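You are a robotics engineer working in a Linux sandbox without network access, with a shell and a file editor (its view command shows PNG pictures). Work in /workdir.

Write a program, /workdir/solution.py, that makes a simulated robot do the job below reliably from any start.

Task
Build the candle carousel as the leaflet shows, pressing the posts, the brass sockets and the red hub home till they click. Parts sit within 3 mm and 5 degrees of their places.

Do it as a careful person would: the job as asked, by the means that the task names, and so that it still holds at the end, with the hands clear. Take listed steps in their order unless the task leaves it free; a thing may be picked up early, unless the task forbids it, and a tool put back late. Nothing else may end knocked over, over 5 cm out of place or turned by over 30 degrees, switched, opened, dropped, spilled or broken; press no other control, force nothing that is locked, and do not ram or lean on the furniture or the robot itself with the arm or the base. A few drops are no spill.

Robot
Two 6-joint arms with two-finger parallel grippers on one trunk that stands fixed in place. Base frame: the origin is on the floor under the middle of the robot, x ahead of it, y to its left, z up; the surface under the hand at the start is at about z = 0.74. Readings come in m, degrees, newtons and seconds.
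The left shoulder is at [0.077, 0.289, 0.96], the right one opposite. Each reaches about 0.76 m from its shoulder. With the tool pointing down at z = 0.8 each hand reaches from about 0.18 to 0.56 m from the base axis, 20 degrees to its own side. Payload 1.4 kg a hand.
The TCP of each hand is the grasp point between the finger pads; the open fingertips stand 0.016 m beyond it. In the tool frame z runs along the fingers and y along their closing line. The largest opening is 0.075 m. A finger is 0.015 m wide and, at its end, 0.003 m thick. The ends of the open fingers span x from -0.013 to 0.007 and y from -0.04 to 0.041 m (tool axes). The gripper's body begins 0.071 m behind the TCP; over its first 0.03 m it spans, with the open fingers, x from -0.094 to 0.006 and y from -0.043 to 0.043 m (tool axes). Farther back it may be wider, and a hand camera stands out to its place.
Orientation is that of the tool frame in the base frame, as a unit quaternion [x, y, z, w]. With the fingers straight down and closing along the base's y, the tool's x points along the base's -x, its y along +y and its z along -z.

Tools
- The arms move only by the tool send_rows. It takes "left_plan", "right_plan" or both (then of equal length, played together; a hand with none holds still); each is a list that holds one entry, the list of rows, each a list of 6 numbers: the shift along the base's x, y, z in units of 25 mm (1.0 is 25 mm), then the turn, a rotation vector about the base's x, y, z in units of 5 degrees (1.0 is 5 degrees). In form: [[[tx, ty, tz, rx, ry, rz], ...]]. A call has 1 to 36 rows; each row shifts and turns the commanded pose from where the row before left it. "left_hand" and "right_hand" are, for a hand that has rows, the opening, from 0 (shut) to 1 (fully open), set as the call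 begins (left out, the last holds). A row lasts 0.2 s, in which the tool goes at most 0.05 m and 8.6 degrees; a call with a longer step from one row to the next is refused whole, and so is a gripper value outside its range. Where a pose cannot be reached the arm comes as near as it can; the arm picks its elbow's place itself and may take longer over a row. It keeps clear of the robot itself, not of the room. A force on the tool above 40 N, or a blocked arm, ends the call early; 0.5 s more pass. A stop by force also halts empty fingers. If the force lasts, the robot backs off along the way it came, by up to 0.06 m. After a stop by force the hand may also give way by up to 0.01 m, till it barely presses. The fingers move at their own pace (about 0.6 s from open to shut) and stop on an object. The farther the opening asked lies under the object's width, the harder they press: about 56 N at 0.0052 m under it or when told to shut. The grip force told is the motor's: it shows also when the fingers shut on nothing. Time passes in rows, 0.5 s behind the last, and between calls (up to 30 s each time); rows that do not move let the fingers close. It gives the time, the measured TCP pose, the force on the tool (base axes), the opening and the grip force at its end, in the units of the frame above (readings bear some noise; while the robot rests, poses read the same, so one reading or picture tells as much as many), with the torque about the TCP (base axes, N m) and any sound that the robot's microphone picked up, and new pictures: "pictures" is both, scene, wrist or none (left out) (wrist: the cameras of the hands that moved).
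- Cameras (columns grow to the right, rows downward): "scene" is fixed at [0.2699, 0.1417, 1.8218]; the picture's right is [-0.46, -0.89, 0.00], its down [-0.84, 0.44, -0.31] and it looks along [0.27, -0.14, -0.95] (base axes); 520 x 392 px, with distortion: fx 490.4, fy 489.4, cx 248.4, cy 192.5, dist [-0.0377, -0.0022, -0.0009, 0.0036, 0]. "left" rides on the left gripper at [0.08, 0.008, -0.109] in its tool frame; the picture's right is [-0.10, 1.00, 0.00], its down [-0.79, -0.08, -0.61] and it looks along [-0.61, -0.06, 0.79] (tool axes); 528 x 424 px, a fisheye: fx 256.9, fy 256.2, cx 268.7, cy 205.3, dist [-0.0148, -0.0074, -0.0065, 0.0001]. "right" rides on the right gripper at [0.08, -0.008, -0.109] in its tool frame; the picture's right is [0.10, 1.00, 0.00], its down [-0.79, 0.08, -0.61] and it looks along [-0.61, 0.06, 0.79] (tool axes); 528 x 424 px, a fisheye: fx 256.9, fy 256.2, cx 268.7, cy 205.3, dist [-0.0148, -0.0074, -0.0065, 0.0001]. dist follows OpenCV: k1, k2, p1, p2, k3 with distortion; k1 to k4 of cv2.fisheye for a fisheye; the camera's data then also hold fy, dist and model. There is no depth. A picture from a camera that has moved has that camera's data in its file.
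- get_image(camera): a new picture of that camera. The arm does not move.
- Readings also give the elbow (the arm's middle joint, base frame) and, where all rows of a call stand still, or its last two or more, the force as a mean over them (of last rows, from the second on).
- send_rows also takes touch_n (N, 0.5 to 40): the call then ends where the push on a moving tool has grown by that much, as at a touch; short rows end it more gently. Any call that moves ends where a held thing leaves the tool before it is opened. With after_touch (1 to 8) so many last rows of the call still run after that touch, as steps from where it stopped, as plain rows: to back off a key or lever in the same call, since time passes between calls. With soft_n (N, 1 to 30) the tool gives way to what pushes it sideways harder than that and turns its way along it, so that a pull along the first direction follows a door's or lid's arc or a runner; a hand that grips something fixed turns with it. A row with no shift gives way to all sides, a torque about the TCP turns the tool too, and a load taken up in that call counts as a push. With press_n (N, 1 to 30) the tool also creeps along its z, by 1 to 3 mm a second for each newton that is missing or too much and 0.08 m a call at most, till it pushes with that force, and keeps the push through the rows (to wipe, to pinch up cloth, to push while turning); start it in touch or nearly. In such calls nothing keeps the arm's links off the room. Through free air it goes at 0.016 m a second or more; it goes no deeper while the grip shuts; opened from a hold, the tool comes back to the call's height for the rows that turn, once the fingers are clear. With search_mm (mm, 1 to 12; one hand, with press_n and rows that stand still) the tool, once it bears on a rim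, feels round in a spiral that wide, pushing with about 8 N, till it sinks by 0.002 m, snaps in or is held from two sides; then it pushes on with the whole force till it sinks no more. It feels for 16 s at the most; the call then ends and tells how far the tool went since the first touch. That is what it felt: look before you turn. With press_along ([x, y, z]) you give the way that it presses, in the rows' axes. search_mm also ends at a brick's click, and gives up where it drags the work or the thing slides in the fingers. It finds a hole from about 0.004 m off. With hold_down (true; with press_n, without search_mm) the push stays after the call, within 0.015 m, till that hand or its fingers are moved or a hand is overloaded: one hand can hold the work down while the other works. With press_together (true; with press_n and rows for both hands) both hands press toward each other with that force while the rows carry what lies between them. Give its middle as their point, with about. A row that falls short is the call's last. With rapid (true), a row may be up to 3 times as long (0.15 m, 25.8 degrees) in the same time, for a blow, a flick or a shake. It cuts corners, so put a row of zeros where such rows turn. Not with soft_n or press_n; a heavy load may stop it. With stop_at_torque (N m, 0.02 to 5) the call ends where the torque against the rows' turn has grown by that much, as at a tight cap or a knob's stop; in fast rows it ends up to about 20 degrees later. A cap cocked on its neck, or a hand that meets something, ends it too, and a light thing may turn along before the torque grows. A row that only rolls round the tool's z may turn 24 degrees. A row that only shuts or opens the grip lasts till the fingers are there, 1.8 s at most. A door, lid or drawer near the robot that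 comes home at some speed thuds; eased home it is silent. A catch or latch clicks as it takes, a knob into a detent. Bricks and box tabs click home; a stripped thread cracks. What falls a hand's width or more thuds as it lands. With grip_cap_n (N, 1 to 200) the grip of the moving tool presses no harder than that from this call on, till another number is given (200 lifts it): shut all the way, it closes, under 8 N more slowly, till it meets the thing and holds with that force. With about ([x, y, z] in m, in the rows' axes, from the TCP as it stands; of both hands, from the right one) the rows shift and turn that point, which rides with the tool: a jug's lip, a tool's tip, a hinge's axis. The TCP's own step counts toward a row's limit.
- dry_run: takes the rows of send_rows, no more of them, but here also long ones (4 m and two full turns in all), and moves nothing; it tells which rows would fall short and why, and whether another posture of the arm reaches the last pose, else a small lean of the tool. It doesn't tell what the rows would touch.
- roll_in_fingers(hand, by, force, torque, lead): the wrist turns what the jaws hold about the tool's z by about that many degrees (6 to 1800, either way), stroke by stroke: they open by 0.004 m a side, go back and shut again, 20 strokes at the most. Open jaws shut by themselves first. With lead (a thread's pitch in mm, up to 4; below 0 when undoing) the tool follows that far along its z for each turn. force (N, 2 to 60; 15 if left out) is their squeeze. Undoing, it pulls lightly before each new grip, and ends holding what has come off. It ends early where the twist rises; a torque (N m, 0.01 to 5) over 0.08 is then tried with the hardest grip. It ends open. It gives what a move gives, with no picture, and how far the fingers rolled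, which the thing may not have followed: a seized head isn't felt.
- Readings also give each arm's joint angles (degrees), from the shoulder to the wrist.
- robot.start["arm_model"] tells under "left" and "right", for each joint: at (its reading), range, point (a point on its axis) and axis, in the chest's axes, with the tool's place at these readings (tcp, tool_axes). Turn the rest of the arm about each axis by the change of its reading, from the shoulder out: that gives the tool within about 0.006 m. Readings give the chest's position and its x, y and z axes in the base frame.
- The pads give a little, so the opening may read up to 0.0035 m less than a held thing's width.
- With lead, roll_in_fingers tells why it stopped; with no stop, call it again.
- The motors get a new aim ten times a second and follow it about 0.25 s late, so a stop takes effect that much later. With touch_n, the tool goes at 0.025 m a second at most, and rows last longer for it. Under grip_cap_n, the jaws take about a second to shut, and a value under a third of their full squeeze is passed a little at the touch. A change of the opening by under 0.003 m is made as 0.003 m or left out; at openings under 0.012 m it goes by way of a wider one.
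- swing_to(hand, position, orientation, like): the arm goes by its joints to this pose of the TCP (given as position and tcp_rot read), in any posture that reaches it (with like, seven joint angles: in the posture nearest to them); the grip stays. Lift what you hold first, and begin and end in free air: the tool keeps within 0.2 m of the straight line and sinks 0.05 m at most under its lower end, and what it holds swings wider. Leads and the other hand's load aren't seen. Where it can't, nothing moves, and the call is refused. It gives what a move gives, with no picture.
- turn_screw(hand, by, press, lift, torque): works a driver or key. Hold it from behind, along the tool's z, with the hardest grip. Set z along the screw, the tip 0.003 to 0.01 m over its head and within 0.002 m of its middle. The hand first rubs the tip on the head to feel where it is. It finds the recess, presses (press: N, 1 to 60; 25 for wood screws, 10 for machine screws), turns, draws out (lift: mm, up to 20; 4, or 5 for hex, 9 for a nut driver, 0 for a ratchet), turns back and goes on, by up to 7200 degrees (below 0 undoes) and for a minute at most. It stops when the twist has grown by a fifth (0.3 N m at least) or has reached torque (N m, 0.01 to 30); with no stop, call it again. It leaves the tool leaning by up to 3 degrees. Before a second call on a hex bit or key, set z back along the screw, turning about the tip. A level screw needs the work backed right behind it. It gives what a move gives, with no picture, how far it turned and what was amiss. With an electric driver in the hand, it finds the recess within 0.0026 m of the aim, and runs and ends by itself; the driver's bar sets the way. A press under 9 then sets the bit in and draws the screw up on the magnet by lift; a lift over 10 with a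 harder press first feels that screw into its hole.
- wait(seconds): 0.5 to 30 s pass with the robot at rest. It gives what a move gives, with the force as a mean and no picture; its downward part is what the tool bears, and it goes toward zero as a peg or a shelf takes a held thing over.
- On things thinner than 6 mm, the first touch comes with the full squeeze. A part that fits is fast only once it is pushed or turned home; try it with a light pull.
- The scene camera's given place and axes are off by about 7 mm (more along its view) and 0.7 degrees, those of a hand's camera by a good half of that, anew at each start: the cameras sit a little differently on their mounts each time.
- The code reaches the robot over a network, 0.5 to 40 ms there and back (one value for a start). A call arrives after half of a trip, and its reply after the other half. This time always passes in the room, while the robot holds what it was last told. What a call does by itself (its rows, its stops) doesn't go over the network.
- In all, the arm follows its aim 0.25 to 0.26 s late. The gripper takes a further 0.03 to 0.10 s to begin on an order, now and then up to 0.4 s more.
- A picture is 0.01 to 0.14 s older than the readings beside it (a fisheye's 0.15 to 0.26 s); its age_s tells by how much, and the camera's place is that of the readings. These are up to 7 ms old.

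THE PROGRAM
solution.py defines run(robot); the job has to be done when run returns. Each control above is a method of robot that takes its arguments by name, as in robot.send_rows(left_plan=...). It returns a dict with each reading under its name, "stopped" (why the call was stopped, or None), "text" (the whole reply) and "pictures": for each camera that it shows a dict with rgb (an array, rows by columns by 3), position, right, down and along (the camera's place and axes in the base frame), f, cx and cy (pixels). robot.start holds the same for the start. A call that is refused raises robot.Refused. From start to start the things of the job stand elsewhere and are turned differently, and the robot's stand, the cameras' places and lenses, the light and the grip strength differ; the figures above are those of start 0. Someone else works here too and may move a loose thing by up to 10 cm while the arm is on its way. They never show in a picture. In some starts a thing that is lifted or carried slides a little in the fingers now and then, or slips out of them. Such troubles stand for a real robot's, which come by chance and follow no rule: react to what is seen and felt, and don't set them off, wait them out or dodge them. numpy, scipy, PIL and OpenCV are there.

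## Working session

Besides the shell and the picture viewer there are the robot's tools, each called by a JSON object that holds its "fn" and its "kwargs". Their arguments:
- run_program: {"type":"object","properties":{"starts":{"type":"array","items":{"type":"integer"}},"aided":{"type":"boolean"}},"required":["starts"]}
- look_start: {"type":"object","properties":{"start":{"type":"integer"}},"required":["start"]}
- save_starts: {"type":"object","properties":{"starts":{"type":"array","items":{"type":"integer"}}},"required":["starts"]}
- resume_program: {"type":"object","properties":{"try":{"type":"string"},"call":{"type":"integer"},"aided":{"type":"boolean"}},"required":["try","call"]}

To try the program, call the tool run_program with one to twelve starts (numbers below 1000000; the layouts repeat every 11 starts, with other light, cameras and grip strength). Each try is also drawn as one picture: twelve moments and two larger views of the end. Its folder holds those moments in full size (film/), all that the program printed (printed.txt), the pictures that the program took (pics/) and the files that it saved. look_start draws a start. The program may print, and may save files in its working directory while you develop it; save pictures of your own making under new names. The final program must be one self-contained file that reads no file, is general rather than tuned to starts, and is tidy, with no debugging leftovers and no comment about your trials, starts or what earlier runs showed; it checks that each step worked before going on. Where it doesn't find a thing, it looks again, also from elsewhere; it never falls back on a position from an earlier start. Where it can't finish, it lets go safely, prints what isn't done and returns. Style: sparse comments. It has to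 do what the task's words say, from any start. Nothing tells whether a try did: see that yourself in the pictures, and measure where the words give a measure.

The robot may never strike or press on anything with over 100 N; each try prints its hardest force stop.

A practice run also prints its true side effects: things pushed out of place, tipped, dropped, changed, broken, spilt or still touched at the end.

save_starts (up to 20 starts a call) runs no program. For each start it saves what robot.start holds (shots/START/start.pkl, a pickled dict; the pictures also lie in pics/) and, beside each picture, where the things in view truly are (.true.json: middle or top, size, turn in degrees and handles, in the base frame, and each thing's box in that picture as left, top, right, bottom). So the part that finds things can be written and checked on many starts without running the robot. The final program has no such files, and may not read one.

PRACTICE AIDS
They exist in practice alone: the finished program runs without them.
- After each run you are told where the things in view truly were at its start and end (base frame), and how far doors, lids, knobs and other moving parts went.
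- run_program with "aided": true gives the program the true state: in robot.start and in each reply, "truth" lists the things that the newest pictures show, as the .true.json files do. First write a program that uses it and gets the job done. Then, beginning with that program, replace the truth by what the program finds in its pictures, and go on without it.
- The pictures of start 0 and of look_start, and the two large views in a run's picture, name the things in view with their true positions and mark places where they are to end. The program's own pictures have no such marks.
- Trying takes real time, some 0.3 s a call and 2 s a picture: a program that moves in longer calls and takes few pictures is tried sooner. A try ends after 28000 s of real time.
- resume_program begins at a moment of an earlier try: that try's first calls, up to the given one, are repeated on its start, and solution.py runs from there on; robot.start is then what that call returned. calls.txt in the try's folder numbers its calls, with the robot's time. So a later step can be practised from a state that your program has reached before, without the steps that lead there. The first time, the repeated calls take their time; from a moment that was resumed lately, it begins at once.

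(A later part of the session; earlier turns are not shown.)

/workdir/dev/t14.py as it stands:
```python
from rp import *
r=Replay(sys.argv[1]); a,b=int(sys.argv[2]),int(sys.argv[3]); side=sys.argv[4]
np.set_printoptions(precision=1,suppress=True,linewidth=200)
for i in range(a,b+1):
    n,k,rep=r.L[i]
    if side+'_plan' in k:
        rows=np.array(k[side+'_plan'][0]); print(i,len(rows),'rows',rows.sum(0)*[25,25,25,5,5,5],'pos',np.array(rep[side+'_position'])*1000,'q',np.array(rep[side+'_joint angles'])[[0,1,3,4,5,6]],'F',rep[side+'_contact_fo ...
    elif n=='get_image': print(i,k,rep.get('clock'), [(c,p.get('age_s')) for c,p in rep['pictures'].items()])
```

```bash
cd /workdir; cat src/80_run.py; cat dev/wrap.py; cat dev/mk.sh; cat dev/n.sh
```

```text
# ---------------------------------------------------------------- the job

def resting(part, down):
    """The pose in which a part lies over the origin with this direction of its own pointing down."""
    down = unit(np.array(down, float))
    T = pose(turn=unit(np.cross(down, -UP) + [0, 1e-6, 0]) * np.arccos(-down[2]))
    corners = apply(T, part.corners())
    return shifted(T, -np.r_[(corners.min(0) + corners.max(0))[:2] / 2, corners[:, 2].min()])


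class Job(Fitter):
    """The leaflet's steps, and what to do when one of them goes wrong."""

    def __init__(self, robot):
        super().__init__(robot)
        self.fitted = set()

    def steps(self):
        """Each part, what it goes on, and the places open to it."""
        stock, base = self.stock, self.base
        return [*[(part, base, [hole]) for part, hole in zip(stock['post'], POST_HOLES)],
                (self.turntable, base, [(0, 0, 26.6)]),
                *[(part, self.turntable, TREE_HOLES) for part in stock['tree']],
                (self.things['bar'], base, [(0, 0, 152.6)]),
                *[(part, base, [hole]) for part, hole in zip(stock['socket'], SOCKET_HOLES)],
                *[(part, socket, [(0, 0, 5.4)]) for part, socket in zip(stock['candle'], stock['socket'])],
                (self.hub, self.turntable, [(0, 0, 153.5)]),
                *[(part, self.hub, VANE_HOLES) for part in stock['vane']]]

    def free_slots(self, part):
        """The empty places for such a part in the tray or the rack, the nearest first."""
        holder, seats = self.slots.get(part.kind, (self.table, []))
        seats = sorted(self.vacant(holder, seats, part), key=lambda s: norm((holder.pose() @ s - part.pose())[:3, 3]))
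        return [(holder, seat) for seat in seats]

    def load(self, arm):
        return next((b for b in self.world.bodies if b.parent is arm and b.kind in KINDS), None)

    # -------------------------------------------------------- finding a fallen part

    def guesses(self, part, shots, middle, radius):
        """Poses on the table in which the pictures suggest that a part lies, the likeliest first."""
        region, found = middle[[0, 0, 1, 1]] + radius * np.array([-1, 1, -1, 1]), []
        for down in KINDS[part.kind].rests:
            T = resting(part, down)
            step = np.clip(0.25 / np.abs(apply(T, part.corners())[:, :2]).max(), 4, 15)
            yaws = np.arange(0, 360, step) if abs(T[2, 2]) < 0.99 or KINDS[part.kind].turns else [0]
            found += [guess for shot in shots for guess in shot.candidates(part, T, region, yaws)]
        return [T for _, T in sorted(found, key=lambda guess: -guess[0])]

    def weigh(self, part, shots, least):
        """Fits a part to the pictures, one after the other. Tells how much they speak for it."""
        results = []
        for shot in sorted(shots, key=lambda shot: norm((shot.camera.pose() - part.pose())[:3, 3])):
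            part.loosen(spread(0.7, 0.7, 0, 0))
            results += shot.match([part])
        shares, counts = np.transpose(results)
        note('guess', part.parent.kind, part.pose()[:3, 3] * 1000, part.pose()[:3, 2], shares, counts)
        apart = part.parent is not self.table or self.gaps(apply(part.pose(), part.corners().mean(0)[None]), part)[0] > 0
        return (shares - least) @ np.sqrt(counts) - 0.3 if apart else -np.inf

    def discover(self, part, shots, seats, poses, least):
        """Tries these seats and these poses on the table against the pictures, and keeps the best if it is good enough."""
        saved, centre, tried = self.world.save(), part.corners().mean(0), []
        for parent, nominal in seats + [(self.table, inverse(self.table.pose()) @ T) for T in poses[:40]]:
            about = pose(centre, -Rotation.from_matrix(nominal[:3, :3]).as_rotvec())
            part.put(parent, nominal, *((spread(5, 2.5, 9, 14), about) if parent is self.table else (spread(0.5, 3, 2, 3), None)))
            tried.append((self.weigh(part, shots, least), parent is not self.table, self.world.save()))
            self.world.restore(saved)
        best = 0, saved
        for _, seated, state in sorted(tried, key=lambda t: -t[0] - 9 * t[1])[:len(seats) + 8]:
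            self.world.restore(state)
            if part.kind in HOLE_PERIOD and part.pose()[2, 2] > 0.99:
                turn = max((shot.best_turn(part, HOLE_PERIOD[part.kind]) for shot in shots), key=lambda t: t[1])[0]
                part.put(part.parent, part.local() @ place(yaw=turn), spread(1, 1, 1, 4))
            doubt = spread(1, 1, 3, 3) * (not seated), pose(centre)
            part.loosen(*doubt)
            merit = self.weigh(part, shots, least - 0.06 * seated)
            if merit > best[0]:
                part.loosen(*doubt)
                best = merit, self.world.save()
        self.world.restore(best[1])
        note('discovered', part.known, best[0], part.parent.kind, part.pose()[:3, 3] * 1000, part.pose()[:3, 2])
        return part.known

    def seek(self, part, host, holes):
        """Looks for a lost part, first from where the hands are, and checks each lead closely from three sides."""
        seats = self.free_slots(part) + [(host, s) for s in self.vacant(host, [place(*hole) for hole in holes], part)]
        last, centre, dismissed = ground(self.world, part.pose()[None, :3, 3])[0], part.corners().mean(0), []
        for i, offset in enumerate([None, (0, 0), (0.08, 0.1), (0.08, -0.1), (-0.08, -0.1), (-0.08, 0.1), (0, 0.24), (0, -0.24)]):
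            for arm in self.arms.values() if i > 1 else ():
                self.park(arm)
            shots = self.peer_at(last + [*offset, 0], part, wide=True) if offset else [self.scan(side) for side in self.arms]
            shots.append(self.scan('scene'))
            poses = [T for T in self.guesses(part, shots, last, 0.25 + 0.03 * i)
                     if all(norm(apply(T, centre) - lead) > 0.025 for lead in dismissed)]
            if self.discover(part, shots, seats, poses, 0.45):
                lead, shots, first = apply(part.pose(), centre), [], part.pose()
                self.lose(part)
                for _ in range(3):
                    shots += self.peer_at(lead, part, shots)
                near = [(holder, seat) for holder, seat in seats if norm(apply(holder.pose() @ seat, centre) - lead) < 0.04]
                if shots and self.discover(part, shots, near, [first] + self.guesses(part, shots[:1], lead, 0.035), 0.52):
                    return
                dismissed.append(lead)
        raise Lost(f'the {part.kind} cannot be found')

    # -------------------------------------------------------- laying a part down

    def clear_spot(self, arm, part):
        """A free place on the table that both this arm and the part's own arm reach."""
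        points = np.array([(x, y, TABLE) for x in np.arange(0.32, 0.6, 0.02) for y in np.arange(-0.42, 0.43, 0.02)])
        strain = [abs(norm((points - a.chain.points[0])[:, :2], axis=1) - 0.38) for a in (arm, self.arms[KINDS[part.kind].side])]
        wanted = 0.06 + np.ptp(part.corners(), axis=0).max() / 2
        return points[(np.minimum(self.gaps(points + UP * 0.01, part), wanted) - 0.3 * np.max(strain, 0)).argmax()]

    def rests_at(self, part, spot):
        return np.array([pose(spot, UP * yaw * DEG) @ resting(part, down) for down in KINDS[part.kind].rests for yaw in range(0, 360, 30)])

    def layings(self, arm, part, grip, rests, count):
        """Postures that set a part down in, or else near to, one of these rests; and how far each is off, the least first."""
        off = np.linspace(0, 1, count) ** 2 * 130 * DEG
        T, middle = rests[RANDOM.integers(len(rests), size=count)], part.corners().mean(0)
        if not KINDS[part.kind].turns:
            T = T @ pose(turn=np.outer(RANDOM.uniform(-np.pi, np.pi, count), UP))
        T = T @ pose(middle, unit(RANDOM.standard_normal((count, 3))) * off[:, None]) @ pose(-middle)
        hand = np.vstack([arm.corners(), *[f.corners() + (0, s * (KINDS[part.kind].width / 2 + 4 * MM), 0)
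                                           for f, s in zip(arm.fingers, (-1, 1))]])
        lowest, hand_lowest = apply(T, part.corners())[..., 2].min(1), apply(T @ grip, hand)[..., 2].min(1) + MM
        tools = shifted(T @ grip, np.outer(TABLE - np.minimum(lowest, hand_lowest), UP))
        k = (tools[:, 2, 2] < -0.3) & (lowest - hand_lowest < 0.012 + 0.006 * off)
        if not k.any():
            return np.zeros((0, 6)), off[k]
        q, reach = arm.posture(tools[k])
        free = (reach > 8 * DEG) & (arm.leeway(q) > 0.012)
        return q[free], off[k][free]

    def lay(self, arm, part, rests):
        opening = arm.width + 0.01
        q = self.layings(arm, part, inverse(part.local()), rests, 3000)[0][:200]
        with left_out(part):
            q = q[arm.room(q, opening, floor=0) > 6 * MM] if len(q) else q
        if not len(q):
            raise Trouble(f'there is no room to lay the {part.kind} down')
        goal = arm.chain.forward(q[0])[0]
        self.go(arm, self.way_in(arm, [shifted(goal, UP * 0.035), goal]))
        arm.line(shifted(goal, UP * 0.015))
        arm.line(goal, 0.02, free=False)
        self.lose(part)
        arm.set_width(opening)
        arm.line(shifted(arm.pose(), UP * 0.02 - arm.pose()[:3, 2] * 0.03), 0.04)
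        arm.line(shifted(arm.pose(), UP * 0.03))

    def put_down(self, arm, part):
        """Returns a held part to the tray or the rack, or else to the table."""
        for holder, seat in self.free_slots(part):
            seat = self.aim(arm, part, holder, seat)
            if seat is not None:
                return self.insert(arm, part, holder, seat)
        self.lay(arm, part, self.rests_at(part, self.clear_spot(arm, part))[:12])

    def turn_over(self, part, goals):
        """Picks a fallen part up any way it can be had, and lays it so that it can be gripped for one of these goals."""
        kind = KINDS[part.kind]
        own, grips, held = self.arms[kind.side], *lying_grips(kind)[:2]
        grips = grips[np.max([self.rate(own, part, T, held, kind.depth + 0.015, True)[0] for T in goals], 0) > 2 * MM]
        coming, held, liking = grips_for(kind, range(-180, 180, 15), range(-180, 180, 15), (0, 4))
        for arm in (own, own.other) if len(grips) else ():
            merit, spots = self.rate(arm, part, part.pose(), coming, 0.03, span=180)
            k = np.argsort(-np.minimum(merit, 4 * MM) - liking)[:60]
            k = k[merit[k] > max(min(merit.max(), 4 * MM) - 3 * MM, -3 * MM)]
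            if len(k):
                rests = self.rests_at(part, self.clear_spot(arm, part))
                rooms = np.array([min(self.rate(own, part, T, grips, 0.03, span=180)[0].max(), 4 * MM) for T in rests])
                rests = rests[rooms >= rooms.max() - MM]
                off = [self.layings(arm, part, grip, rests, 400)[1].min(initial=np.pi) for grip in held[k]]
                i = k[np.argmin(np.array(off) - 100 * (np.minimum(merit, 4 * MM) + liking)[k])]
                note('turn over', arm.side, merit[i] * 1000, len(rests), rooms.max() * 1000, min(off) / DEG)
                self.take(arm, part, inverse(part.pose()) @ spots[i] @ coming[i])
                return self.lay(arm, part, rests)
        raise Trouble(f'the {part.kind} lies where it cannot be gripped')

    # -------------------------------------------------------- one step

    def fetch(self, arm, part, goal):
        """Takes a part in a grip that suits its goal, or else brings it to where such a grip can be had."""
        press, slots = KINDS[part.kind].press, self.free_slots(part)
        grip, room = self.plan(arm, part, goal, press)
        by_way_of = None
        for holder, seat in slots:
            if room < 2 * MM:
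                with supposed(part, holder, seat):
                    onward = self.plan(arm, part, goal, press)[1]
                other_grip, there = self.plan(arm, part, holder.pose() @ seat) if onward > room + 2 * MM else (None, -1)
                if min(onward, there) > room + 2 * MM:
                    grip, room, by_way_of = other_grip, min(onward, there), (holder, seat)
        if room < -MM and part.parent is self.table:
            return self.turn_over(part, [goal] + [holder.pose() @ seat for holder, seat in slots[:1]])
        if room < -5 * MM:
            raise NoRoom(f'there is no room to fit the {part.kind}')
        self.take(arm, part, grip)
        seat = by_way_of and self.aim(arm, part, *by_way_of)
        if seat is not None:
            self.insert(arm, part, by_way_of[0], seat)

    def fit_part(self, index):
        for turn in range(7):
            part, host, holes = self.steps()[index]
            arm = self.arms[KINDS[part.kind].side]
            if not part.known:
                self.seek(part, host, holes)
            if self.sits(part, host, holes):
                return self.fitted.add(part)
            if part.parent is arm:
                seat = self.aim(arm, part, host, self.present(arm, part, host, holes))
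                if seat is not None:
                    self.insert(arm, part, host, seat)
                    continue
            if part.parent in self.arms.values():
                self.put_down(part.parent, part)
                continue
            self.draw_base()
            seat = self.present(arm, part, host, holes)
            try:
                self.fetch(arm, part, host.pose() @ seat)
            except NoRoom:
                # Another part of the kind goes first, which frees a place to move this one to.
                queue = self.stock.get(part.kind, [part])
                at = queue.index(part)
                if at + 1 == len(queue) or queue[at + 1] in self.fitted:
                    raise
                queue.insert(at + 1 + turn, queue.pop(at))
        raise Trouble(f'the {part.kind} does not get into its place')

    def recover(self):
        """Gets the hands clear after a mishap and learns anew where everything is."""
        for arm in self.arms.values():
            arm.send(arm.idle(arm.q)[None])
            part = self.load(arm)
            if part and arm.width < 0.4 * KINDS[part.kind].width:
                self.lose(part)
            if arm.gripping and not self.load(arm):
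                arm.set_width(arm.width + 0.016)
        for name in self.cameras:
            self.scan(name)
        for arm in self.arms.values():
            arm.withdraw()
        self.survey()

    def persist(self, action, *args):
        for attempts_left in range(6, -1, -1):
            try:
                if attempts_left < 6:
                    self.recover()
                return action(*args)
            except Trouble as trouble:
                note('TROUBLE', trouble)
                if not attempts_left or isinstance(trouble, Lost):
                    raise

    def inspect(self):
        """Looks the carousel over from both sides and from above, and forgets the loose parts that are not seen there."""
        views = []
        for arm, way in ((self.arms['left'], 1), (self.arms['right'], -1)):
            tools = [shifted(tool_turn(-way * 50 * DEG, 25 * DEG), self.base.pose()[:3, 3] + np.array([-0.8, way, 0]) * away + UP * 0.2)
                     for away in (0.15, 0.18, 0.21)]
            self.view(arm, tools)
        for name in self.cameras:
            self.look(name, self.base)
            views.append(self.shares)
        for part in [p for p in self.fitted if p.kind in ('tree', 'candle', 'vane')]:
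            shares = [view[part] for view in views if part in view]
            if len(shares) > 1 and max(shares) < 0.3:
                self.fitted.remove(part)
                self.lose(part)

    def undone(self):
        return [index for index, (part, _, _) in enumerate(self.steps()) if part not in self.fitted]

    def build(self):
        if self.missing:
            self.persist(self.park, self.arms['left'])
            self.persist(self.survey, 6)
        for _ in range(2):
            for index in self.undone():
                self.persist(self.fit_part, index)
            self.persist(self.inspect)
            if not self.undone():
                return

    def clear_away(self):
        """Lets go of whatever the hands hold and takes them out of the way."""
        for arm in self.arms.values():
            with suppress(Trouble):
                self.persist(lambda: self.load(arm) and self.put_down(arm, self.load(arm)))
            with suppress(Trouble):
                if arm.gripping:
                    arm.set_width(arm.width + 0.016)
                self.persist(self.park, arm)


def run(robot):
    job = Job(robot)
    try:
        job.build()
    except Trouble as trouble:
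        print('Gave up:', trouble)
    job.clear_away()
    undone = [job.steps()[index][0].kind for index in job.undone()]
    print('Not fitted: ' + ', '.join(undone) if undone else 'The carousel is built.')


# ---- development wrapper
import sys as _sys, pickle as _pk, time as _tm, os as _os, traceback as _tb, base64 as _b64
_KEYS = ('stopped', 'text', 'taken', 'truth', 'pictures', 'clock', 'wall')
class _Rec:
    def __init__(s, robot, start):
        s.r = robot; s.start = start; s.Refused = robot.Refused; s.log = [('start', {}, start)]; s.n = 0
    def __getattr__(s, name):
        def f(**k):
            r = getattr(s.r, name)(**k); s.n += 1; r['wall'] = _tm.time()
            s.log.append((name, k, {a: ({c: {x: y for x, y in p.items() if x != 'rgb'} for c, p in b.items()} if a == 'pictures' else b) for a, b in r.items() if a != 'text' or r.get('stopped') or 'reach' in b}))
            if r.get('stopped') or any(k not in _KEYS and not k.startswith(('left', 'right', 'chest')) for k in r): note('REPLY', r.get('stopped'), {k: v for k, v in r.items() if k not in _KEYS and not k.startswith(('left', 'right', 'chest'))})
            return r
        return f
_T0 = _tm.time(); _LOG = []; _SNAP = []; _STATE = []; _CK = {}
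def _f(v):
    if isinstance(v, (float, np.floating)): return '%.3g' % v
    if isinstance(v, (list, tuple)): return '[' + ' '.join(_f(a) for a in v) + ']'
    if isinstance(v, np.ndarray): return '[' + ' '.join('%.1f' % a if abs(v).max() > 1.5 else '%.2f' % a for a in v.ravel()) + ']'
    return str(v)
def note(*w):
    if w[0] == 'fit':
        _, shot, bodies, res = w
        if sum(c for s, c in res) < 1: return
        cam = shot.camera.parent.side if shot.camera.parent else 'scene'
        w = ['  fit', cam, ' '.join('%s:%.2f/%d' % (b.kind[:4], s, c) for b, (s, c) in zip(bodies, res) if c > 0), 's%.1f' % getattr(shot, 'surprise', 0)]
        if hasattr(shot, 'last'):
            o, wt, seen, fit = shot.last; _SNAP.append((REC.n, cam, w[2], (o['uv'] + o['normal'] * fit[:, None]).astype('f2'), wt.astype('f2'), o['plain']))
    _LOG.append('%d %s' % (REC.n, ' '.join(_f(a) for a in w))); open('live.txt', 'a').write(_LOG[-1] + '\n')
def _state(W):
    return [(None if b.parent is None else W.bodies.index(b.parent), b.nominal, b.known) for b in W.bodies]
_match = Shot.match; _QUIET = []; _DISC = []
def _m(s, bodies):
    if _QUIET: return _match(s, bodies)
    W = s.world; first = not _STATE or _STATE[-1][0] != REC.n
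    _STATE.append((REC.n, W.bodies.index(s.camera), [W.bodies.index(b) for b in bodies], W.x.copy(), W.P.astype('f4') if first else None,
                   _state(W), [(b.q, b.play, b.width) for b in W.bodies if b.kind == 'hand'], s.camera.balance, W.focus))
    out = _match(s, bodies); _STATE[-1] += (W.x.copy(),)
    return out
Shot.match = _m
_shot = Bench.shot
def _sh(job, name):
    shot = _shot(job, name); shot.call, shot.name, shot.gains = REC.n, name, shot.camera.balance; return shot
Bench.shot = _sh
_discover = Job.discover
def _dc(job, part, shots, seats, poses, least):
    W = job.world; ix = W.bodies.index
    rec = dict(n=REC.n, part=ix(part), shots=[(s.call, s.name, s.gains, s.camera.nominal if s.camera.kind == 'still' else None) for s in shots], x=W.x.copy(), P=W.P.copy(),
               bodies=_state(W), hands=[(b.q, b.play, b.width) for b in W.bodies if b.kind == 'hand'], seats=[(ix(h), s) for h, s in seats], poses=poses, least=least)
    _QUIET.append(1)
    try: return _discover(job, part, shots, seats, poses, least)
    finally: _QUIET.pop(); rec['result'] = (part.known, ix(part.parent), part.local()); _DISC.append(rec)
Job.discover = _dc
_ARM = ('q', 'play', 'width', 'breakaway', 'command', 'doubt', 'gripping')
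_fit_part = Job.fit_part
def _ids(W, bs): return [W.bodies.index(b) for b in bs]
def _fp(job, index):
    W = job.world; global STEP; STEP = index
    if any(c['done'] == index for c in _CK.values()): return _fit_part(job, index)
    _CK[REC.n] = dict(n=REC.n, missing=_ids(W, job.missing), fitted=_ids(W, job.fitted), pressed=_ids(W, job.pressed), stock={k: _ids(W, v) for k, v in job.stock.items()},
                      drawn_to=job.drawn_to, x=W.x.copy(), P=W.P.copy(), bodies=_state(W), done=index,
                      arms={s: {k: np.copy(getattr(m, k)) if k not in ('width', 'gripping') else getattr(m, k) for k in _ARM} for s, m in job.arms.items()},
                      balance={c: getattr(b, 'balance', None) for c, b in job.cameras.items()}, rnd=RANDOM.bit_generator.state)
    note('STEP', index, job.steps()[index][0].kind, 'cpu %.0f wall %.0f' % (_tm.process_time(), _tm.time() - _T0))
    return _fit_part(job, index)
Job.fit_part = _fp
_init = Job.__init__
def _i(job, robot):
    _init(job, robot)
    if RESUME:
        c, W = RESUME[1], job.world; W.x, W.P = c['x'], c['P']; RANDOM.bit_generator.state = c['rnd']; job.missing = [W.bodies[i] for i in c['missing']]; job.drawn_to = c['drawn_to']
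        if 'fitted' in c:
            job.fitted, job.pressed = ({W.bodies[i] for i in c[k]} for k in ('fitted', 'pressed')); job.stock = {k: [W.bodies[i] for i in v] for k, v in c['stock'].items()}
        else:
            job.fitted = {s[0] for s in job.steps()[:c['done']]}; job.pressed = set(job.fitted)
        for b, (p, nom, kn) in zip(W.bodies, c['bodies']): b.parent, b.nominal, b.known = None if p is None else W.bodies[p], nom, kn
        for s, m in job.arms.items():
            m.__dict__.update(c['arms'][s])
            for f, sg in zip(m.fingers, (-1, 1)): f.nominal = pose((0, sg * m.width / 2, 0))
        for n, b in c['balance'].items():
            if b is not None: job.cameras[n].balance = b
Job.__init__ = _i
RESUME = _pk.loads(_b64.b64decode(RESUME)) if 'RESUME' in globals() else None
_run = run
def run(robot):
    global REC
    REC = _Rec(robot, RESUME[0] if RESUME else robot.start); np.set_printoptions(precision=2, suppress=True, linewidth=190)
    if RESUME: REC.n = RESUME[1]['n']; REC.log += [('', {}, {})] * REC.n
    try: _run(REC)
    except Exception: print(' < '.join(f.name for f in _tb.extract_tb(_sys.exc_info()[2])[::-1][:5]), _tb.format_exc().strip().split('\n')[-1]); open('tb.txt', 'w').write(_tb.format_exc())
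    finally:
        for n, v in dict(log=REC.log, snap=_SNAP, state=_STATE, ck=_CK, disc=_DISC).items(): _pk.dump(v, open(n + '.pkl', 'wb'))
        open('notes.txt', 'w').write('\n'.join(_LOG) + '\n'); print('cpu %.0f calls %d' % (_tm.process_time(), REC.n))
# ---- practice only: lets go of a part on purpose, to try the recovery
DROPS = globals().get('DROPS', {}); STEP = None; _RNG = None; _LEFT = {}
_send = Arm.send
def _sd(arm, commands, **opt):
    global _RNG
    if _RNG is None: _RNG = np.random.default_rng([int(REC.start['pictures']['scene']['rgb'].sum()), globals().get('SEED', 0)])
    part = next((b for b in arm.world.bodies if b.parent is arm and b.kind in KINDS), None)
    frames = [f.name for f in _tb.extract_stack()]
    if part and STEP in DROPS and arm.gripping and len(commands) > 5 and 'drag' not in frames and 'draw_vane' not in frames and 'follow' in frames:
        key = STEP
        if key not in _LEFT: _LEFT[key] = _RNG.uniform(*DROPS[key])
        if 0 <= _LEFT[key] < 1:
            cut = int(2 + _LEFT[key] * (len(commands) - 4)); _LEFT[key] = -1
            _send(arm, commands[:cut]); hand = arm.side + '_hand'
            _send(arm, np.vstack([commands[cut:cut + 2], commands[cut + 1]]), **{hand: min((arm.width + 0.014) / FULL_WIDTH, 1)})
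            _send(arm, arm.command[None] + 0, **{hand: min((arm.width + 0.004) / FULL_WIDTH, 1)})
            _send(arm, arm.q[None], **{hand: 0.0}); arm.doubt = 400 * arm.DRIFT
            note('INJECT', part.kind, part.pose()[:3, 3] * 1000, arm.width)
            raise Trouble('injected drop')
        _LEFT[key] -= 1
    return _send(arm, commands, **opt)
Arm.send = _sd
if DROPS:
    _persist = Job.persist
    def _ps(job, action, *args):
        try: return _persist(job, action, *args)
        except Trouble as t:
            if action != job.fit_part: raise
            note('FAILED', args, t); print('FAILED', args, t); job.fitted.add(job.steps()[args[0]][0])
            for arm in job.arms.values():
                if job.load(arm): job.lose(job.load(arm)); arm.set_width(arm.width + 0.016)
    Job.persist = _ps
cd /workdir; cat src/[1-9]*.py $@ dev/wrap.py > solution.py; python3 -c "import solution"
# n.sh run [from] [to]: compact notes
f=$(ls -d /workdir/runs/$1* | head -1)/notes.txt
awk -v a=${2:-0} -v b=${3:-99999} '$1>=a && $1<=b' $f | grep -v -E "  fit|route|REPLY None|holes" 
```

```bash
cd /workdir; grep -l "would meet the other arm" runs/*/notes.txt | while read f; do echo $f $(grep -c "TROUBLE.*would meet the other" $f); done; cat dev/t51.py; cat dev/rp.py | head -80
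```

```text
runs/030_start59/notes.txt 5
# t51.py RUN side calls: nearest things to the hand
from rp import *
r=Replay(sys.argv[1]); J=r.job; a=J.arms[sys.argv[2]]
for c in map(int,sys.argv[3].split(',')):
    r.state(c); rep=next(r.L[i][2] for i in range(c,0,-1) if 'left_width' in r.L[i][2]); a.read(rep); a.other.read(rep); out=[]
    T=a.pose(); print(c,'tcp',T[:3,3]*1000,'z axis',T[:3,2],'x axis',T[:3,0],'w',a.width)
    for b in [a,*a.fingers]:
        for i,s in enumerate(b.solids):
            p=apply(b.pose(),s.balls[:,:3]); k=p[:,2].argmin(); out.append(((p[k,2]-.74)*1000,b.kind,i,'table',apply(inverse(T),p[k])*1000))
            for o in J.world.bodies:
                if o.present() and not o.rides_on(a):
                    for t in o.solids:
                        if t.hides: d=t.distance(apply(inverse(o.pose()),p))-s.balls[:,3]; out.append((d.min()*1000,b.kind,i,o.kind,apply(inverse(T),p[d.argmin()])*1000))
    for o in sorted(out,key=lambda o:o[0])[:6]: print('   %.1f'%o[0],*o[1:])
from lib import *
class Replay:
    def __init__(s,run):
        run=sorted(glob.glob(f'/workdir/runs/{run}*'))[0].split('/')[-1]
        s.run=run; s.L=load(run); s.S=pickle.load(open(f'/workdir/runs/{run}/state.pkl','rb')); s.snap=pickle.load(open(f'/workdir/runs/{run}/snap.pkl','rb'))
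        fs=[f for f in sorted(glob.glob(f'/workdir/runs/{run}/pics/*.png'),key=lambda f:int(f.split('/')[-1].split('_')[0])) if not f.split('/')[-1].startswith('000')]
        s.files={}
        fs=fs[::-1]
        for i,(n,k,r) in list(enumerate(s.L))[:0:-1]:
            for c in r.get('pictures',{}):
                f=next((f for f in fs if f.endswith(c+'.png')),None)
                if f: fs.remove(f); s.files[i]=(c,f)
        class R: start=s.L[0][2]
        s.job=Job(R)
    def rgb(s,call): return np.array(Image.open(s.files[call][1]).convert('RGB'))
    def state(s,call,after=False):
        st=[t for t in s.S if t[0]<=call][-1] if after else next(t for t in s.S if t[0]>=call)
        n,cam,bodies,x,P,B,H,bal=st[:8]; W=s.job.world; W.focus=st[8] if len(st)>8 else np.zeros(3)
        if after: H=next(t for t in s.S if t[0]>=call)[6]
        W.x=(st[9] if after and len(st)>9 else x).copy(); W.P=None if P is None else P.astype(float)
        if len(B)==len(W.bodies)-1:
            B=[(None if p is None else p+(p>=10),nom,kn) for p,nom,kn in B]; B.insert(10,(None,np.eye(4),True)); bodies=[i+(i>=10) for i in bodies]
        for b,(p,nom,kn) in zip(W.bodies,B): b.parent=None if p is None else W.bodies[p]; b.nominal=nom; b.known=kn
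        for h,(q,play,w) in zip([b for b in W.bodies if b.kind=='hand'],H): h.q,h.play,h.width=q,play,w; h.fingers[0].nominal=pose((0,-w/2,0)); h.fingers[1].nominal=pose((0,w/2,0))
        return [W.bodies[i] for i in bodies]
    def shot(s,call):
        c,f=s.files[call]; p=dict(s.L[call][2]['pictures'][c],rgb=s.rgb(call)); cam=s.job.cameras[c]
        st=next((t for t in s.S if s.job.world.bodies[t[1]] is cam),None)
        if st: cam.balance=st[7]
        return Shot(cam,p)
    def fitted(s,call,scale=1,last=True):
        im=cv2.resize(s.rgb(call),None,fx=scale,fy=scale,interpolation=cv2.INTER_CUBIC)
        for n,cam,label,uv,wt,plain in s.snap:
            if n==call:
                for u,a,pl in zip(uv,wt,plain):
                    cv2.circle(im,tuple(int(v) for v in np.round((u+0.5)*scale-0.5)),1 if scale>2 else 0,(0,255,255) if a>0.5 else (0,0,255) if pl else (255,0,255),-1)
        return im
```

```bash
cd /workdir/dev; sh n.sh 030_start60 | grep -v -E "guess|outlook" | awk 'NR>0' | cut -c1-150 | grep -n -E "INJECT|TROUBLE|FAILED|plan|in hand|dip|aim|STEP|placed" | head -70
```

```text
8:13 STEP 0 socket cpu 20 wall 45
13:35 plan socket 2 9.68 10.5
17:49 in hand [-0.7 0.1 0.1 -0.0 3.0 0.0] 0.834
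18:49 aim [10.9] -0.578
20:58 INJECT socket [557.1 -23.3 780.5] 0
21:58 TROUBLE injected drop
35:74 plan socket 32 4 7.43
38:94 in hand [0.26 0.20 1.49 0.16 0.58 0.08] 0.792
39:94 aim [6.7] -0.895
43:105 dip [-0.11 0.17 1.46 0.31 -0.57 0.18]
49:112 placed socket [-0.03 0.32 0.50 0.39 -1.16 0.00] 0.872 [555.3 -24.8 763.0]
50:112 STEP 1 socket cpu 113 wall 287
51:112 plan socket 0 11.1 11.2
55:127 in hand [-0.5 0.4 0.3 0.8 1.9 -0.0] 0.874
56:127 aim [11.8] -0.445
58:134 INJECT socket [531.2 -251.0 881.6] 0
59:134 TROUBLE injected drop
62:151 plan socket 23 4 14.6
66:167 in hand [0.3 -0.1 -1.6 0.1 -1.1 -0.0] 0.876
67:167 aim [15.2] -0.774
72:182 dip [-0.1 -0.3 2.4 -1.0 1.8 -0.3]
77:197 dip [0.2 0.2 1.9 0.8 -0.4 0.3]
81:208 dip [-0.1 0.1 2.2 0.3 -0.2 0.2]
85:218 dip [-0.2 -1.0 1.7 -0.3 -0.0 0.0]
89:229 dip [0.85 -0.50 1.29 0.31 -0.82 -0.06]
93:238 dip [-1.10 -0.11 1.17 -0.61 0.39 0.31]
97:248 dip [0.53 -1.16 1.30 -0.44 -0.56 0.08]
98:249 TROUBLE the socket does not go in
100:255 aim [16.0] -0.713
103:264 dip [0.10 -0.09 1.48 0.11 -0.69 0.01]
106:272 dip [0.10 0.09 1.41 0.26 -0.73 0.02]
110:280 dip [0.1 0.5 1.8 -0.0 -0.5 0.4]
114:287 dip [-1.08 -1.30 0.45 -1.01 0.56 -0.25]
118:300 dip [1.2 0.1 2.0 0.4 -0.9 -0.4]
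121:306 dip [-1.8 0.5 0.5 0.3 -0.1 -0.1]
125:314 dip [0.8 -1.6 2.0 -0.4 -0.6 -0.4]
126:315 TROUBLE the socket does not go in
128:321 aim [16.4] -0.702
132:333 dip [-0.3 -0.5 2.1 0.3 -0.4 -0.2]
136:342 dip [-0.5 -0.6 2.2 -0.2 -0.2 -0.0]
139:347 dip [-0.4 0.1 1.8 0.2 -0.2 -0.0]
149:368 dip [-0.42 -0.96 0.70 0.10 0.39 -0.03]
153:380 dip [0.54 -0.78 1.38 0.14 0.41 -0.21]
157:389 dip [-1.21 0.12 0.60 1.00 -0.16 0.12]
161:398 dip [-0.34 -1.11 0.64 0.02 0.12 0.24]
162:399 TROUBLE the socket does not go in
164:405 aim [16.0] -0.7
168:416 dip [-0.06 -0.37 1.43 0.47 -0.21 0.22]
171:423 dip [-0.02 -0.35 1.11 0.68 -0.23 0.12]
176:435 dip [-0.88 0.27 1.17 0.64 -0.28 0.36]
180:443 dip [-0.60 -1.11 0.71 0.45 -0.74 0.21]
183:450 dip [0.41 -0.55 0.77 0.46 -0.65 0.00]
187:457 dip [-1.44 -0.01 1.23 -0.64 0.74 0.16]
191:465 dip [-0.07 -1.20 0.60 0.52 -0.77 -0.00]
192:466 TROUBLE the socket does not go in
194:472 aim [15.9] -0.707
198:482 dip [0.1 -0.2 1.6 0.7 -0.7 0.4]
201:487 dip [-0.21 -0.27 1.16 0.29 -0.16 0.55]
206:503 dip [0.0 0.4 2.1 1.0 -0.6 0.7]
211:518 dip [-0.82 -0.93 0.40 -0.42 0.64 0.33]
216:533 dip [0.80 -0.18 1.32 0.75 -0.48 0.25]
220:547 dip [-0.77 0.67 0.71 1.02 -0.57 0.38]
224:560 dip [-0.1 -1.6 0.9 0.1 -0.2 -0.2]
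225:561 TROUBLE the socket does not go in
227:567 aim [15.9] -0.709
231:576 dip [0.4 0.4 1.9 0.2 -0.3 0.5]
235:587 dip [0.44 -0.18 0.71 0.17 -0.42 0.10]
239:600 dip [-0.45 0.31 1.12 0.01 0.18 0.39]
242:605 dip [-0.60 -1.28 0.48 -0.38 0.20 0.14]
246:614 dip [0.40 0.17 1.30 0.98 -1.15 -0.16]
```

```bash
cd /workdir/dev; sh n.sh 030_start59 | grep -v -E "guess|outlook|hover" | cut -c1-170 | head -75
```

```text
3 find base 0.713 [0.47 -0.03 0.74] 0.91 [0.91]
3 find tray 0.627 [0.59 -0.36 0.74] 0.873 [0.875 0.837 0.919 0.921 0.915 0.896 0.885 0.88 0.837 0.865 0.856]
3 find bar 0.993 [0.40 -0.26 0.74] 0.901 [0.901]
5 find rack 0.668 [0.36 0.30 0.74] 0.85 [0.828 0.868 0.839 0.883 0.884 0.872 0.783]
5 find turntable 0.707 [0.58 0.16 0.74] 0.772 [0.772]
5 find hub 0.751 [0.56 0.34 0.74] 0.875 [0.875]
13 STEP 0 socket cpu 19 wall 45
13 draw [-11.6 20.0 0.0] 3.64 pin 7.4
24 grip miss [0.22 0.17 -0.04 -0.06 -0.24 -0.17]
26 width 0.0054
32 base now [-1.07 -1.08 0.10 -0.05 0.09 -0.13] [465.6 -20.8 740.3] 1.06
32 plan socket 2 9.87 10.9
32 withdraw [6.1 4.2 18.6]
45 grip miss [0.59 0.58 0.40 -0.27 -0.05 0.24]
47 width 0.0189
49 in hand [0.2 -0.0 0.4 -0.1 2.0 -0.0] 0.859
49 aim [9.9] -0.558
50 withdraw [-7.1 -8.1 16.8]
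58 INJECT socket [559.1 -18.3 789.5] 0
58 TROUBLE injected drop
68 discovered True 5.71 table [554.8 -25.2 770.2] [-0.12 -0.50 0.86]
74 discovered True 6.32 table [555.0 -24.8 769.9] [-0.12 -0.52 0.84]
74 plan socket 6 4 10.9
74 withdraw [-0.0 -0.0 10.0]
93 grip miss [0.76 0.11 -0.33 -0.06 -0.17 0.04]
95 width 0.0192
97 in hand [1.8 0.1 0.5 0.3 -2.8 -0.0] 0.796
97 aim [10.4] -0.487
98 withdraw [45.2 -21.3 -0.0]
107 shifted socket 0.291 0.652
116 aligned [-0.20 -0.13 0.70 -1.19 0.17 -0.10] -5.77
117 dip [0.7 0.3 1.7 -1.1 -0.0 -0.1]
118 wiggle [0.5 -0.4 2.3 -1.2 -0.1 -0.2]
119 push 19 [551.8 -23.2 791.9] False
119 pushed [0.8 0.1 2.9 -1.2 -0.2 -0.1]
120 push 27 [551.9 -23.2 790.9] False
120 pushed [0.7 0.1 3.9 -1.3 -0.2 -0.2]
121 down [0.4 -0.2 -5.7 -0.6 -0.2 -0.0]
122 push 19 [552.2 -22.6 791.1] False
123 push 25 [552.5 -22.8 791.0] False
124 REPLY stopped in row 19 (right hand): the arm was blocked; the commanded pose is now the measured one {'stops so far': 1, 'stopped in row 19 (right hand)': 'the arm w
125 push 30 [551.6 -23.3 790.2] False
126 REPLY stopped in row 17 (right hand): the arm was blocked; the commanded pose is now the measured one {'stops so far': 2, 'stopped in row 17 (right hand)': 'the arm w
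127 push 35 [551.7 -22.9 790.0] False
127 seated [1.3 0.3 -5.8 -0.4 -0.9 -0.0] [-1.1 -0.3 3.6 1.0 -0.7 -0.6]
127 TROUBLE the socket does not go home
133 withdraw [-0.0 -0.0 40.0]
134 aim [7.0] -0.517
134 withdraw [-0.0 -0.0 10.0]
140 shifted socket 0.542 0.639
143 shifted socket 0.479 0.829
147 shifted socket 0.553 0.686
150 shifted socket 0.464 0.85
156 aligned [0.12 -0.15 0.70 1.46 -0.89 -0.51] -5.17
157 dip [-2.9 -1.2 0.5 1.3 -0.3 -0.5]
158 wiggle [-3.5 -1.5 -0.6 1.2 -0.2 -0.5]
183 aligned [0.12 0.59 0.70 0.66 -0.16 -0.41] -3.28
184 dip [-2.2 -0.5 0.5 0.5 0.2 -0.5]
185 wiggle [-6.4 -2.2 -3.8 0.2 0.9 -0.5]
199 aligned [-0.99 -1.23 0.70 0.06 -0.66 -0.71] -0.33
200 dip [0.3 -0.3 3.7 0.2 -0.9 -0.8]
201 down [-0.9 -0.3 -9.7 -0.3 0.3 -0.5]
202 push 19 [552.5 -27.2 785.7] True
202 seated [-1.0 -0.3 -1.6 -0.1 0.1 -0.5] [-0.8 -0.4 4.1 -1.1 -10.6 -2.0]
207 placed socket [0.3 0.0 0.8 1.8 1.1 0.0] 0.771 [550.6 -28.1 764.5]
207 STEP 1 socket cpu 132 wall 516
207 plan socket 0 11.3 11.2
207 withdraw [-6.4 -3.8 18.6]
218 grip miss [-0.59 -0.07 -0.49 -0.41 0.13 -0.05]
220 width 0.0192
222 in hand [0.1 -0.2 0.1 0.3 1.7 -0.0] 0.863
222 aim [11.5] -0.434
223 withdraw [-7.2 1.8 18.6]
229 INJECT socket [539.3 -363.4 920.5] 0
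229 TROUBLE injected drop
```

```bash
cd /workdir/dev; export OMP_NUM_THREADS=1; python3 t51.py 030_start59 right 120,127; python3 t14.py 030_start59 116 128 right | cut -c1-200; python3 v2.py 030_start59 113,114,115,129,130,131 70
```

```text
120 tcp [552.   -23.18 791.06] z axis [ 0.45  0.26 -0.85] x axis [-0.74 -0.42 -0.52] w 0.0192
   10.7 finger 0 base [  7.  -12.6  16. ]
   10.8 finger 0 base [ 7.   9.6 16. ]
   26.8 finger 1 base [  7.  -16.1  -3. ]
   27.0 finger 1 base [ 7.   9.6 -3. ]
   33.7 finger 0 table [  7.  -12.6  16. ]
   33.8 finger 0 table [ 7.   9.6 16. ]
127 tcp [551.67 -22.93 789.98] z axis [ 0.44  0.25 -0.86] x axis [-0.75 -0.43 -0.51] w 0.0192
   9.6 finger 0 base [ 7.  12.6 16. ]
   9.6 finger 0 base [ 7.  -9.6 16. ]
   25.9 finger 1 base [ 7.  16.1 -3. ]
   26.0 finger 1 base [ 7.  -9.6 -3. ]
   32.6 finger 0 table [ 7.  12.6 16. ]
   32.7 finger 0 table [ 7.  -9.6 16. ]
116 {'camera': 'right'} None [('right', 0.208)]
117 8 rows [ -7.8  -6.7 -32.8  -1.7   3.   -0.2] pos [555.  -21.  793.2] q [29.3 57.8 64.1 27.3 89.9  0.1] F [-4.1, -2.6, 2.5] t 271.1 
118 18 rows [ 4.9  2.7 19.8  0.5 -1.9  1.2] pos [555.7 -21.3 792.6] q [29.3 58.  63.9 27.3 89.7  0.1] F [-3.6, -2.5, 1.1] t 275.2 
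119 19 rows [ 2.3  0.6  5.6  0.4 -0.5 -0. ] pos [555.9 -21.5 792.2] q [29.2 58.  64.  27.2 89.7  0.1] F [-0.4, -0.1, -0.2] t 279.5 
120 27 rows [ 0.2 -0.2 -0.4  0.  -0.  -0. ] pos [556.  -21.5 791.2] q [29.2 58.1 64.1 27.  89.6  0.1] F [-1.9, 0.4, 0.7] t 285.5 
121 6 rows [ -1.4   2.7 -23.6  -2.8   0.1  -0.1] pos [554.6 -19.1 790. ] q [29.7 58.6 63.2 27.8 90.5  0.1] F [-10.2, -6.3, 3.3] t 287.2 
122 19 rows [ 0.1 -0.3 21.4  2.  -0.1  0.2] pos [555.5 -20.5 791.2] q [29.5 58.4 63.2 27.9 90.3  0.1] F [0.4, 0.5, 1.2] t 291.5 
123 24 rows [ 0.9 -1.4  1.2  0.2  0.  -0.1] pos [556.1 -21.4 791.1] q [29.4 58.5 63.1 27.9 90.2  0.1] F [-0.9, 0.6, 1.0] t 296.8 
124 28 rows [ 0.6 -0.9 -0.1  0.1  0.  -0.1] pos [554.5 -20.9 789.6] q [29.5 58.4 63.7 27.6 90.2  0.1] F [-0.4, -1.7, 3.7] t 301.0 stopped in row 19 (right hand): the arm was blocked; the commanded pos
125 4 rows [ 4.1  0.9  6.5  0.4 -0.7 -0.1] pos [555.6 -21.7 790.4] q [29.4 58.4 63.6 27.6 90.2  0.1] F [-3.7, -1.2, 0.7] t 302.3 
126 33 rows [-0.5 -0.3 -0.7  0.  -0.  -0. ] pos [554.7 -20.9 788.7] q [29.5 59.3 61.9 29.2 90.1  0.1] F [-0.9, -1.0, 1.6] t 306.0 stopped in row 17 (right hand): the arm was blocked; the commanded pos
127 4 rows [ 3.3  0.6  6.7  0.7 -1.5 -0.1] pos [555.4 -20.9 790.2] q [29.4 59.1 62.  29.1 90.1  0.1] F [4.9, 2.8, 2.8] t 307.4 Traceback (most recent call last):
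  File "/workdir/dev/v2.py", line 21, in <module>
    sheet([zoom(r,c,half=half,scale=180/half) for c in calls],cols=4,flip=True,labels=calls)
           ~~~~^^^^^^^^^^^^^^^^^^^^^^^^^^^^^^
  File "/workdir/dev/v2.py", line 3, in zoom
    P=next(t for t in r.S if t[0]>=call)[4]; bodies=r.state(call,after=True); sh=r.shot(call); J=r.job
                                                                                 ~~~~~~^^^^^^
  File "/workdir/dev/rp.py", line 27, in shot
    c,f=s.files[call]; p=dict(s.L[call][2]['pictures'][c],rgb=s.rgb(call)); cam=s.job.cameras[c]
        ~~~~~~~^^^^^^
KeyError: 115
```

```bash
cd /workdir/dev; export OMP_NUM_THREADS=1; grep -E "^(10[0-9]|11[0-9]|12[89]|13[0-9]|14[0-9]) " ../runs/030_start59/notes.txt | cut -c1-150; cat v2.py
```

```text
102   fit right base:0.89/129 s1.4
102   fit right sock:0.81/36 s1.9
104   fit right base:0.89/130 s2.4
104   fit right sock:0.80/40 s1.1
106   fit right base:0.88/126 s1.4
106   fit right sock:0.75/52 s1.2
107   fit left base:0.81/198 s2.1
107   fit left sock:0.29/43 s2.6
107   fit left sock:0.65/27 s2.1
107 shifted socket 0.291 0.652
107 hover [3.5 5.0 -10.4 6.0 -10.8 0.3] 9.99
110   fit right base:0.88/141 s2.1
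110   fit right sock:0.78/65 s4.3
110 hover [-2.6 -0.0 -5.4 -3.2 4.8 0.2] 1.9
113   fit right base:0.88/140 s1.7
113   fit right sock:0.77/59 s1.2
114   fit left base:0.85/200 s1.2
114   fit left sock:0.76/30 s1.0
114 hover [-3.0 0.9 -6.5 -0.8 1.0 0.1] 2.23
116   fit right base:0.89/138 s3.1
116   fit right sock:0.79/58 s1.1
116 hover [-2.1 -1.2 -6.5 -1.5 0.7 -0.1] 0.398
116 aligned [-0.20 -0.13 0.70 -1.19 0.17 -0.10] -5.77
117 dip [0.7 0.3 1.7 -1.1 -0.0 -0.1]
118 wiggle [0.5 -0.4 2.3 -1.2 -0.1 -0.2]
119 push 19 [551.8 -23.2 791.9] False
119 pushed [0.8 0.1 2.9 -1.2 -0.2 -0.1]
128 REPLY None {'stops so far': 2}
129 REPLY None {'stops so far': 2}
130   fit scene base:0.91/66 s0.6
130   fit scene tray:0.87/72 post:0.87/20 post:0.87/17 cand:0.92/8 cand:0.91/8 cand:0.92/9 tree:0.87/6 tree:0.87/8 tree:0.90/7 sock:0.84/11 sock:0.88/
130   fit scene rack:0.73/27 vane:0.81/0 vane:0.88/10 vane:0.51/27 vane:0.80/29 s0.9
130   fit scene turn:0.89/10 s0.1
130   fit scene hub:0.83/65 s0.1
131   fit left base:0.83/192 s1.8
131   fit left tray:0.53/4 post:0.84/2 cand:0.83/1 tree:0.84/7 s0.5
131   fit left tray:0.52/4 post:0.66/0 tree:0.83/6 s0.5
131   fit left tray:0.61/4 post:0.80/1 post:0.75/0 cand:0.66/1 tree:0.78/6 s0.4
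131   fit left turn:0.84/285 s1.8
131   fit left bar:0.45/49 s0.5
131   fit left bar:0.29/51 s1.7
131   fit left bar:0.45/49 s0.2
132   fit right base:0.89/113 s1.9
132   fit right vane:0.84/25 vane:0.51/5 vane:0.40/3 vane:0.32/3 vane:0.43/2 vane:0.74/5 s0.7
132   fit right turn:0.67/171 s0.5
132   fit right hub:0.92/31 s0.4
133 REPLY None {'stops so far': 2}
133 withdraw [-0.0 -0.0 40.0]
134 REPLY None {'stops so far': 2}
134 aim [7.0] -0.517
134 outlook left 3.23 43
134 withdraw [-0.0 -0.0 10.0]
135 REPLY None {'stops so far': 2}
135 route 2 0 1
136 REPLY None {'stops so far': 2}
137   fit right base:0.70/132 s4.8
137   fit right sock:0.72/37 s1.9
138 REPLY None {'stops so far': 2}
139   fit right base:0.67/129 s3.5
139   fit right sock:0.80/72 s1.2
140   fit left base:0.75/196 s8.3
140   fit left sock:0.54/38 s1.9
140   fit left sock:0.64/35 s1.6
140 shifted socket 0.542 0.639
140 hover [-3.8 -1.7 -3.2 3.2 -6.6 0.1] 3.66
141 REPLY None {'stops so far': 2}
142 REPLY None {'stops so far': 2}
143   fit right base:0.65/129 s4.1
143   fit right sock:0.48/59 s3.4
143   fit right sock:0.83/65 s1.5
143 shifted socket 0.479 0.829
143 hover [-0.8 1.0 1.2 -2.8 6.3 -0.3] 2.29
144 REPLY None {'stops so far': 2}
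145 REPLY None {'stops so far': 2}
146   fit right base:0.70/130 s4.2
146   fit right sock:0.75/63 s2.0
147   fit left base:0.78/197 s3.2
147   fit left sock:0.55/30 s1.5
147   fit left sock:0.69/25 s2.3
147 shifted socket 0.553 0.686
147 hover [-1.2 -0.9 -7.4 5.8 -10.1 0.1] 3.43
148 REPLY None {'stops so far': 2}
149 REPLY None {'stops so far': 2}
from rp import *
def zoom(r,call,point=None,half=30,scale=6,wire=True,gamma=0.8):
    P=next(t for t in r.S if t[0]>=call)[4]; bodies=r.state(call,after=True); sh=r.shot(call); J=r.job
    if len(r.S[0])<10: J.world.P=P.astype(float); sh.match(bodies)
    held=[b for b in J.world.bodies if b.parent in J.arms.values() and b.kind in KINDS]
    if not held and point is None: point=J.world.focus
    p=point if point is not None else apply(held[0].pose(),UP*KINDS[held[0].kind].tip*0.3)
    if callable(p): p=p(J)
    uv=np.round(sh.project(p[None])[0][0]).astype(int)
    rgb=np.pad(r.rgb(call),((half,half),(half,half),(0,0))); uv=np.clip(uv,0,[527,423])
    im=rgb[uv[1]:uv[1]+2*half,uv[0]:uv[0]+2*half]
    im=cv2.resize(((im/255.)**gamma*255).astype(np.uint8),None,fx=scale,fy=scale,interpolation=cv2.INTER_CUBIC)
    o=sh.outline([b for b in J.world.bodies if b.solids and b.present() and b.kind not in('hand','finger','fence')],2.0)
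    if o is not None and wire:
        off,m=sh.edges(o); w=(m*np.exp(-0.5*(off/0.9)**2)).sum(0)
        for u,a,pl in zip(o['uv'],w,o['plain']):
            cv2.circle(im,tuple(int(v) for v in np.round((u-uv+half+0.5)*scale-0.5)),1,(0,255,255) if a>0.08 else (0,0,255) if pl else (255,0,255),-1)
    return im
if __name__=='__main__':
    r=Replay(sys.argv[1]); calls=[int(c) for c in sys.argv[2].split(',')]; half=int(sys.argv[3]) if len(sys.argv)>3 else 30
    sheet([zoom(r,c,half=half,scale=180/half) for c in calls],cols=4,flip=True,labels=calls)
```

```bash
cd /workdir/dev; export OMP_NUM_THREADS=1; python3 v2.py 030_start59 113,114,116,131,132,139,140,143 40
```

```text
(no output)
```

View /workdir/dev/view/a.png

```text
The path /workdir/dev/view/a.png does not exist. Please provide a valid path.
```

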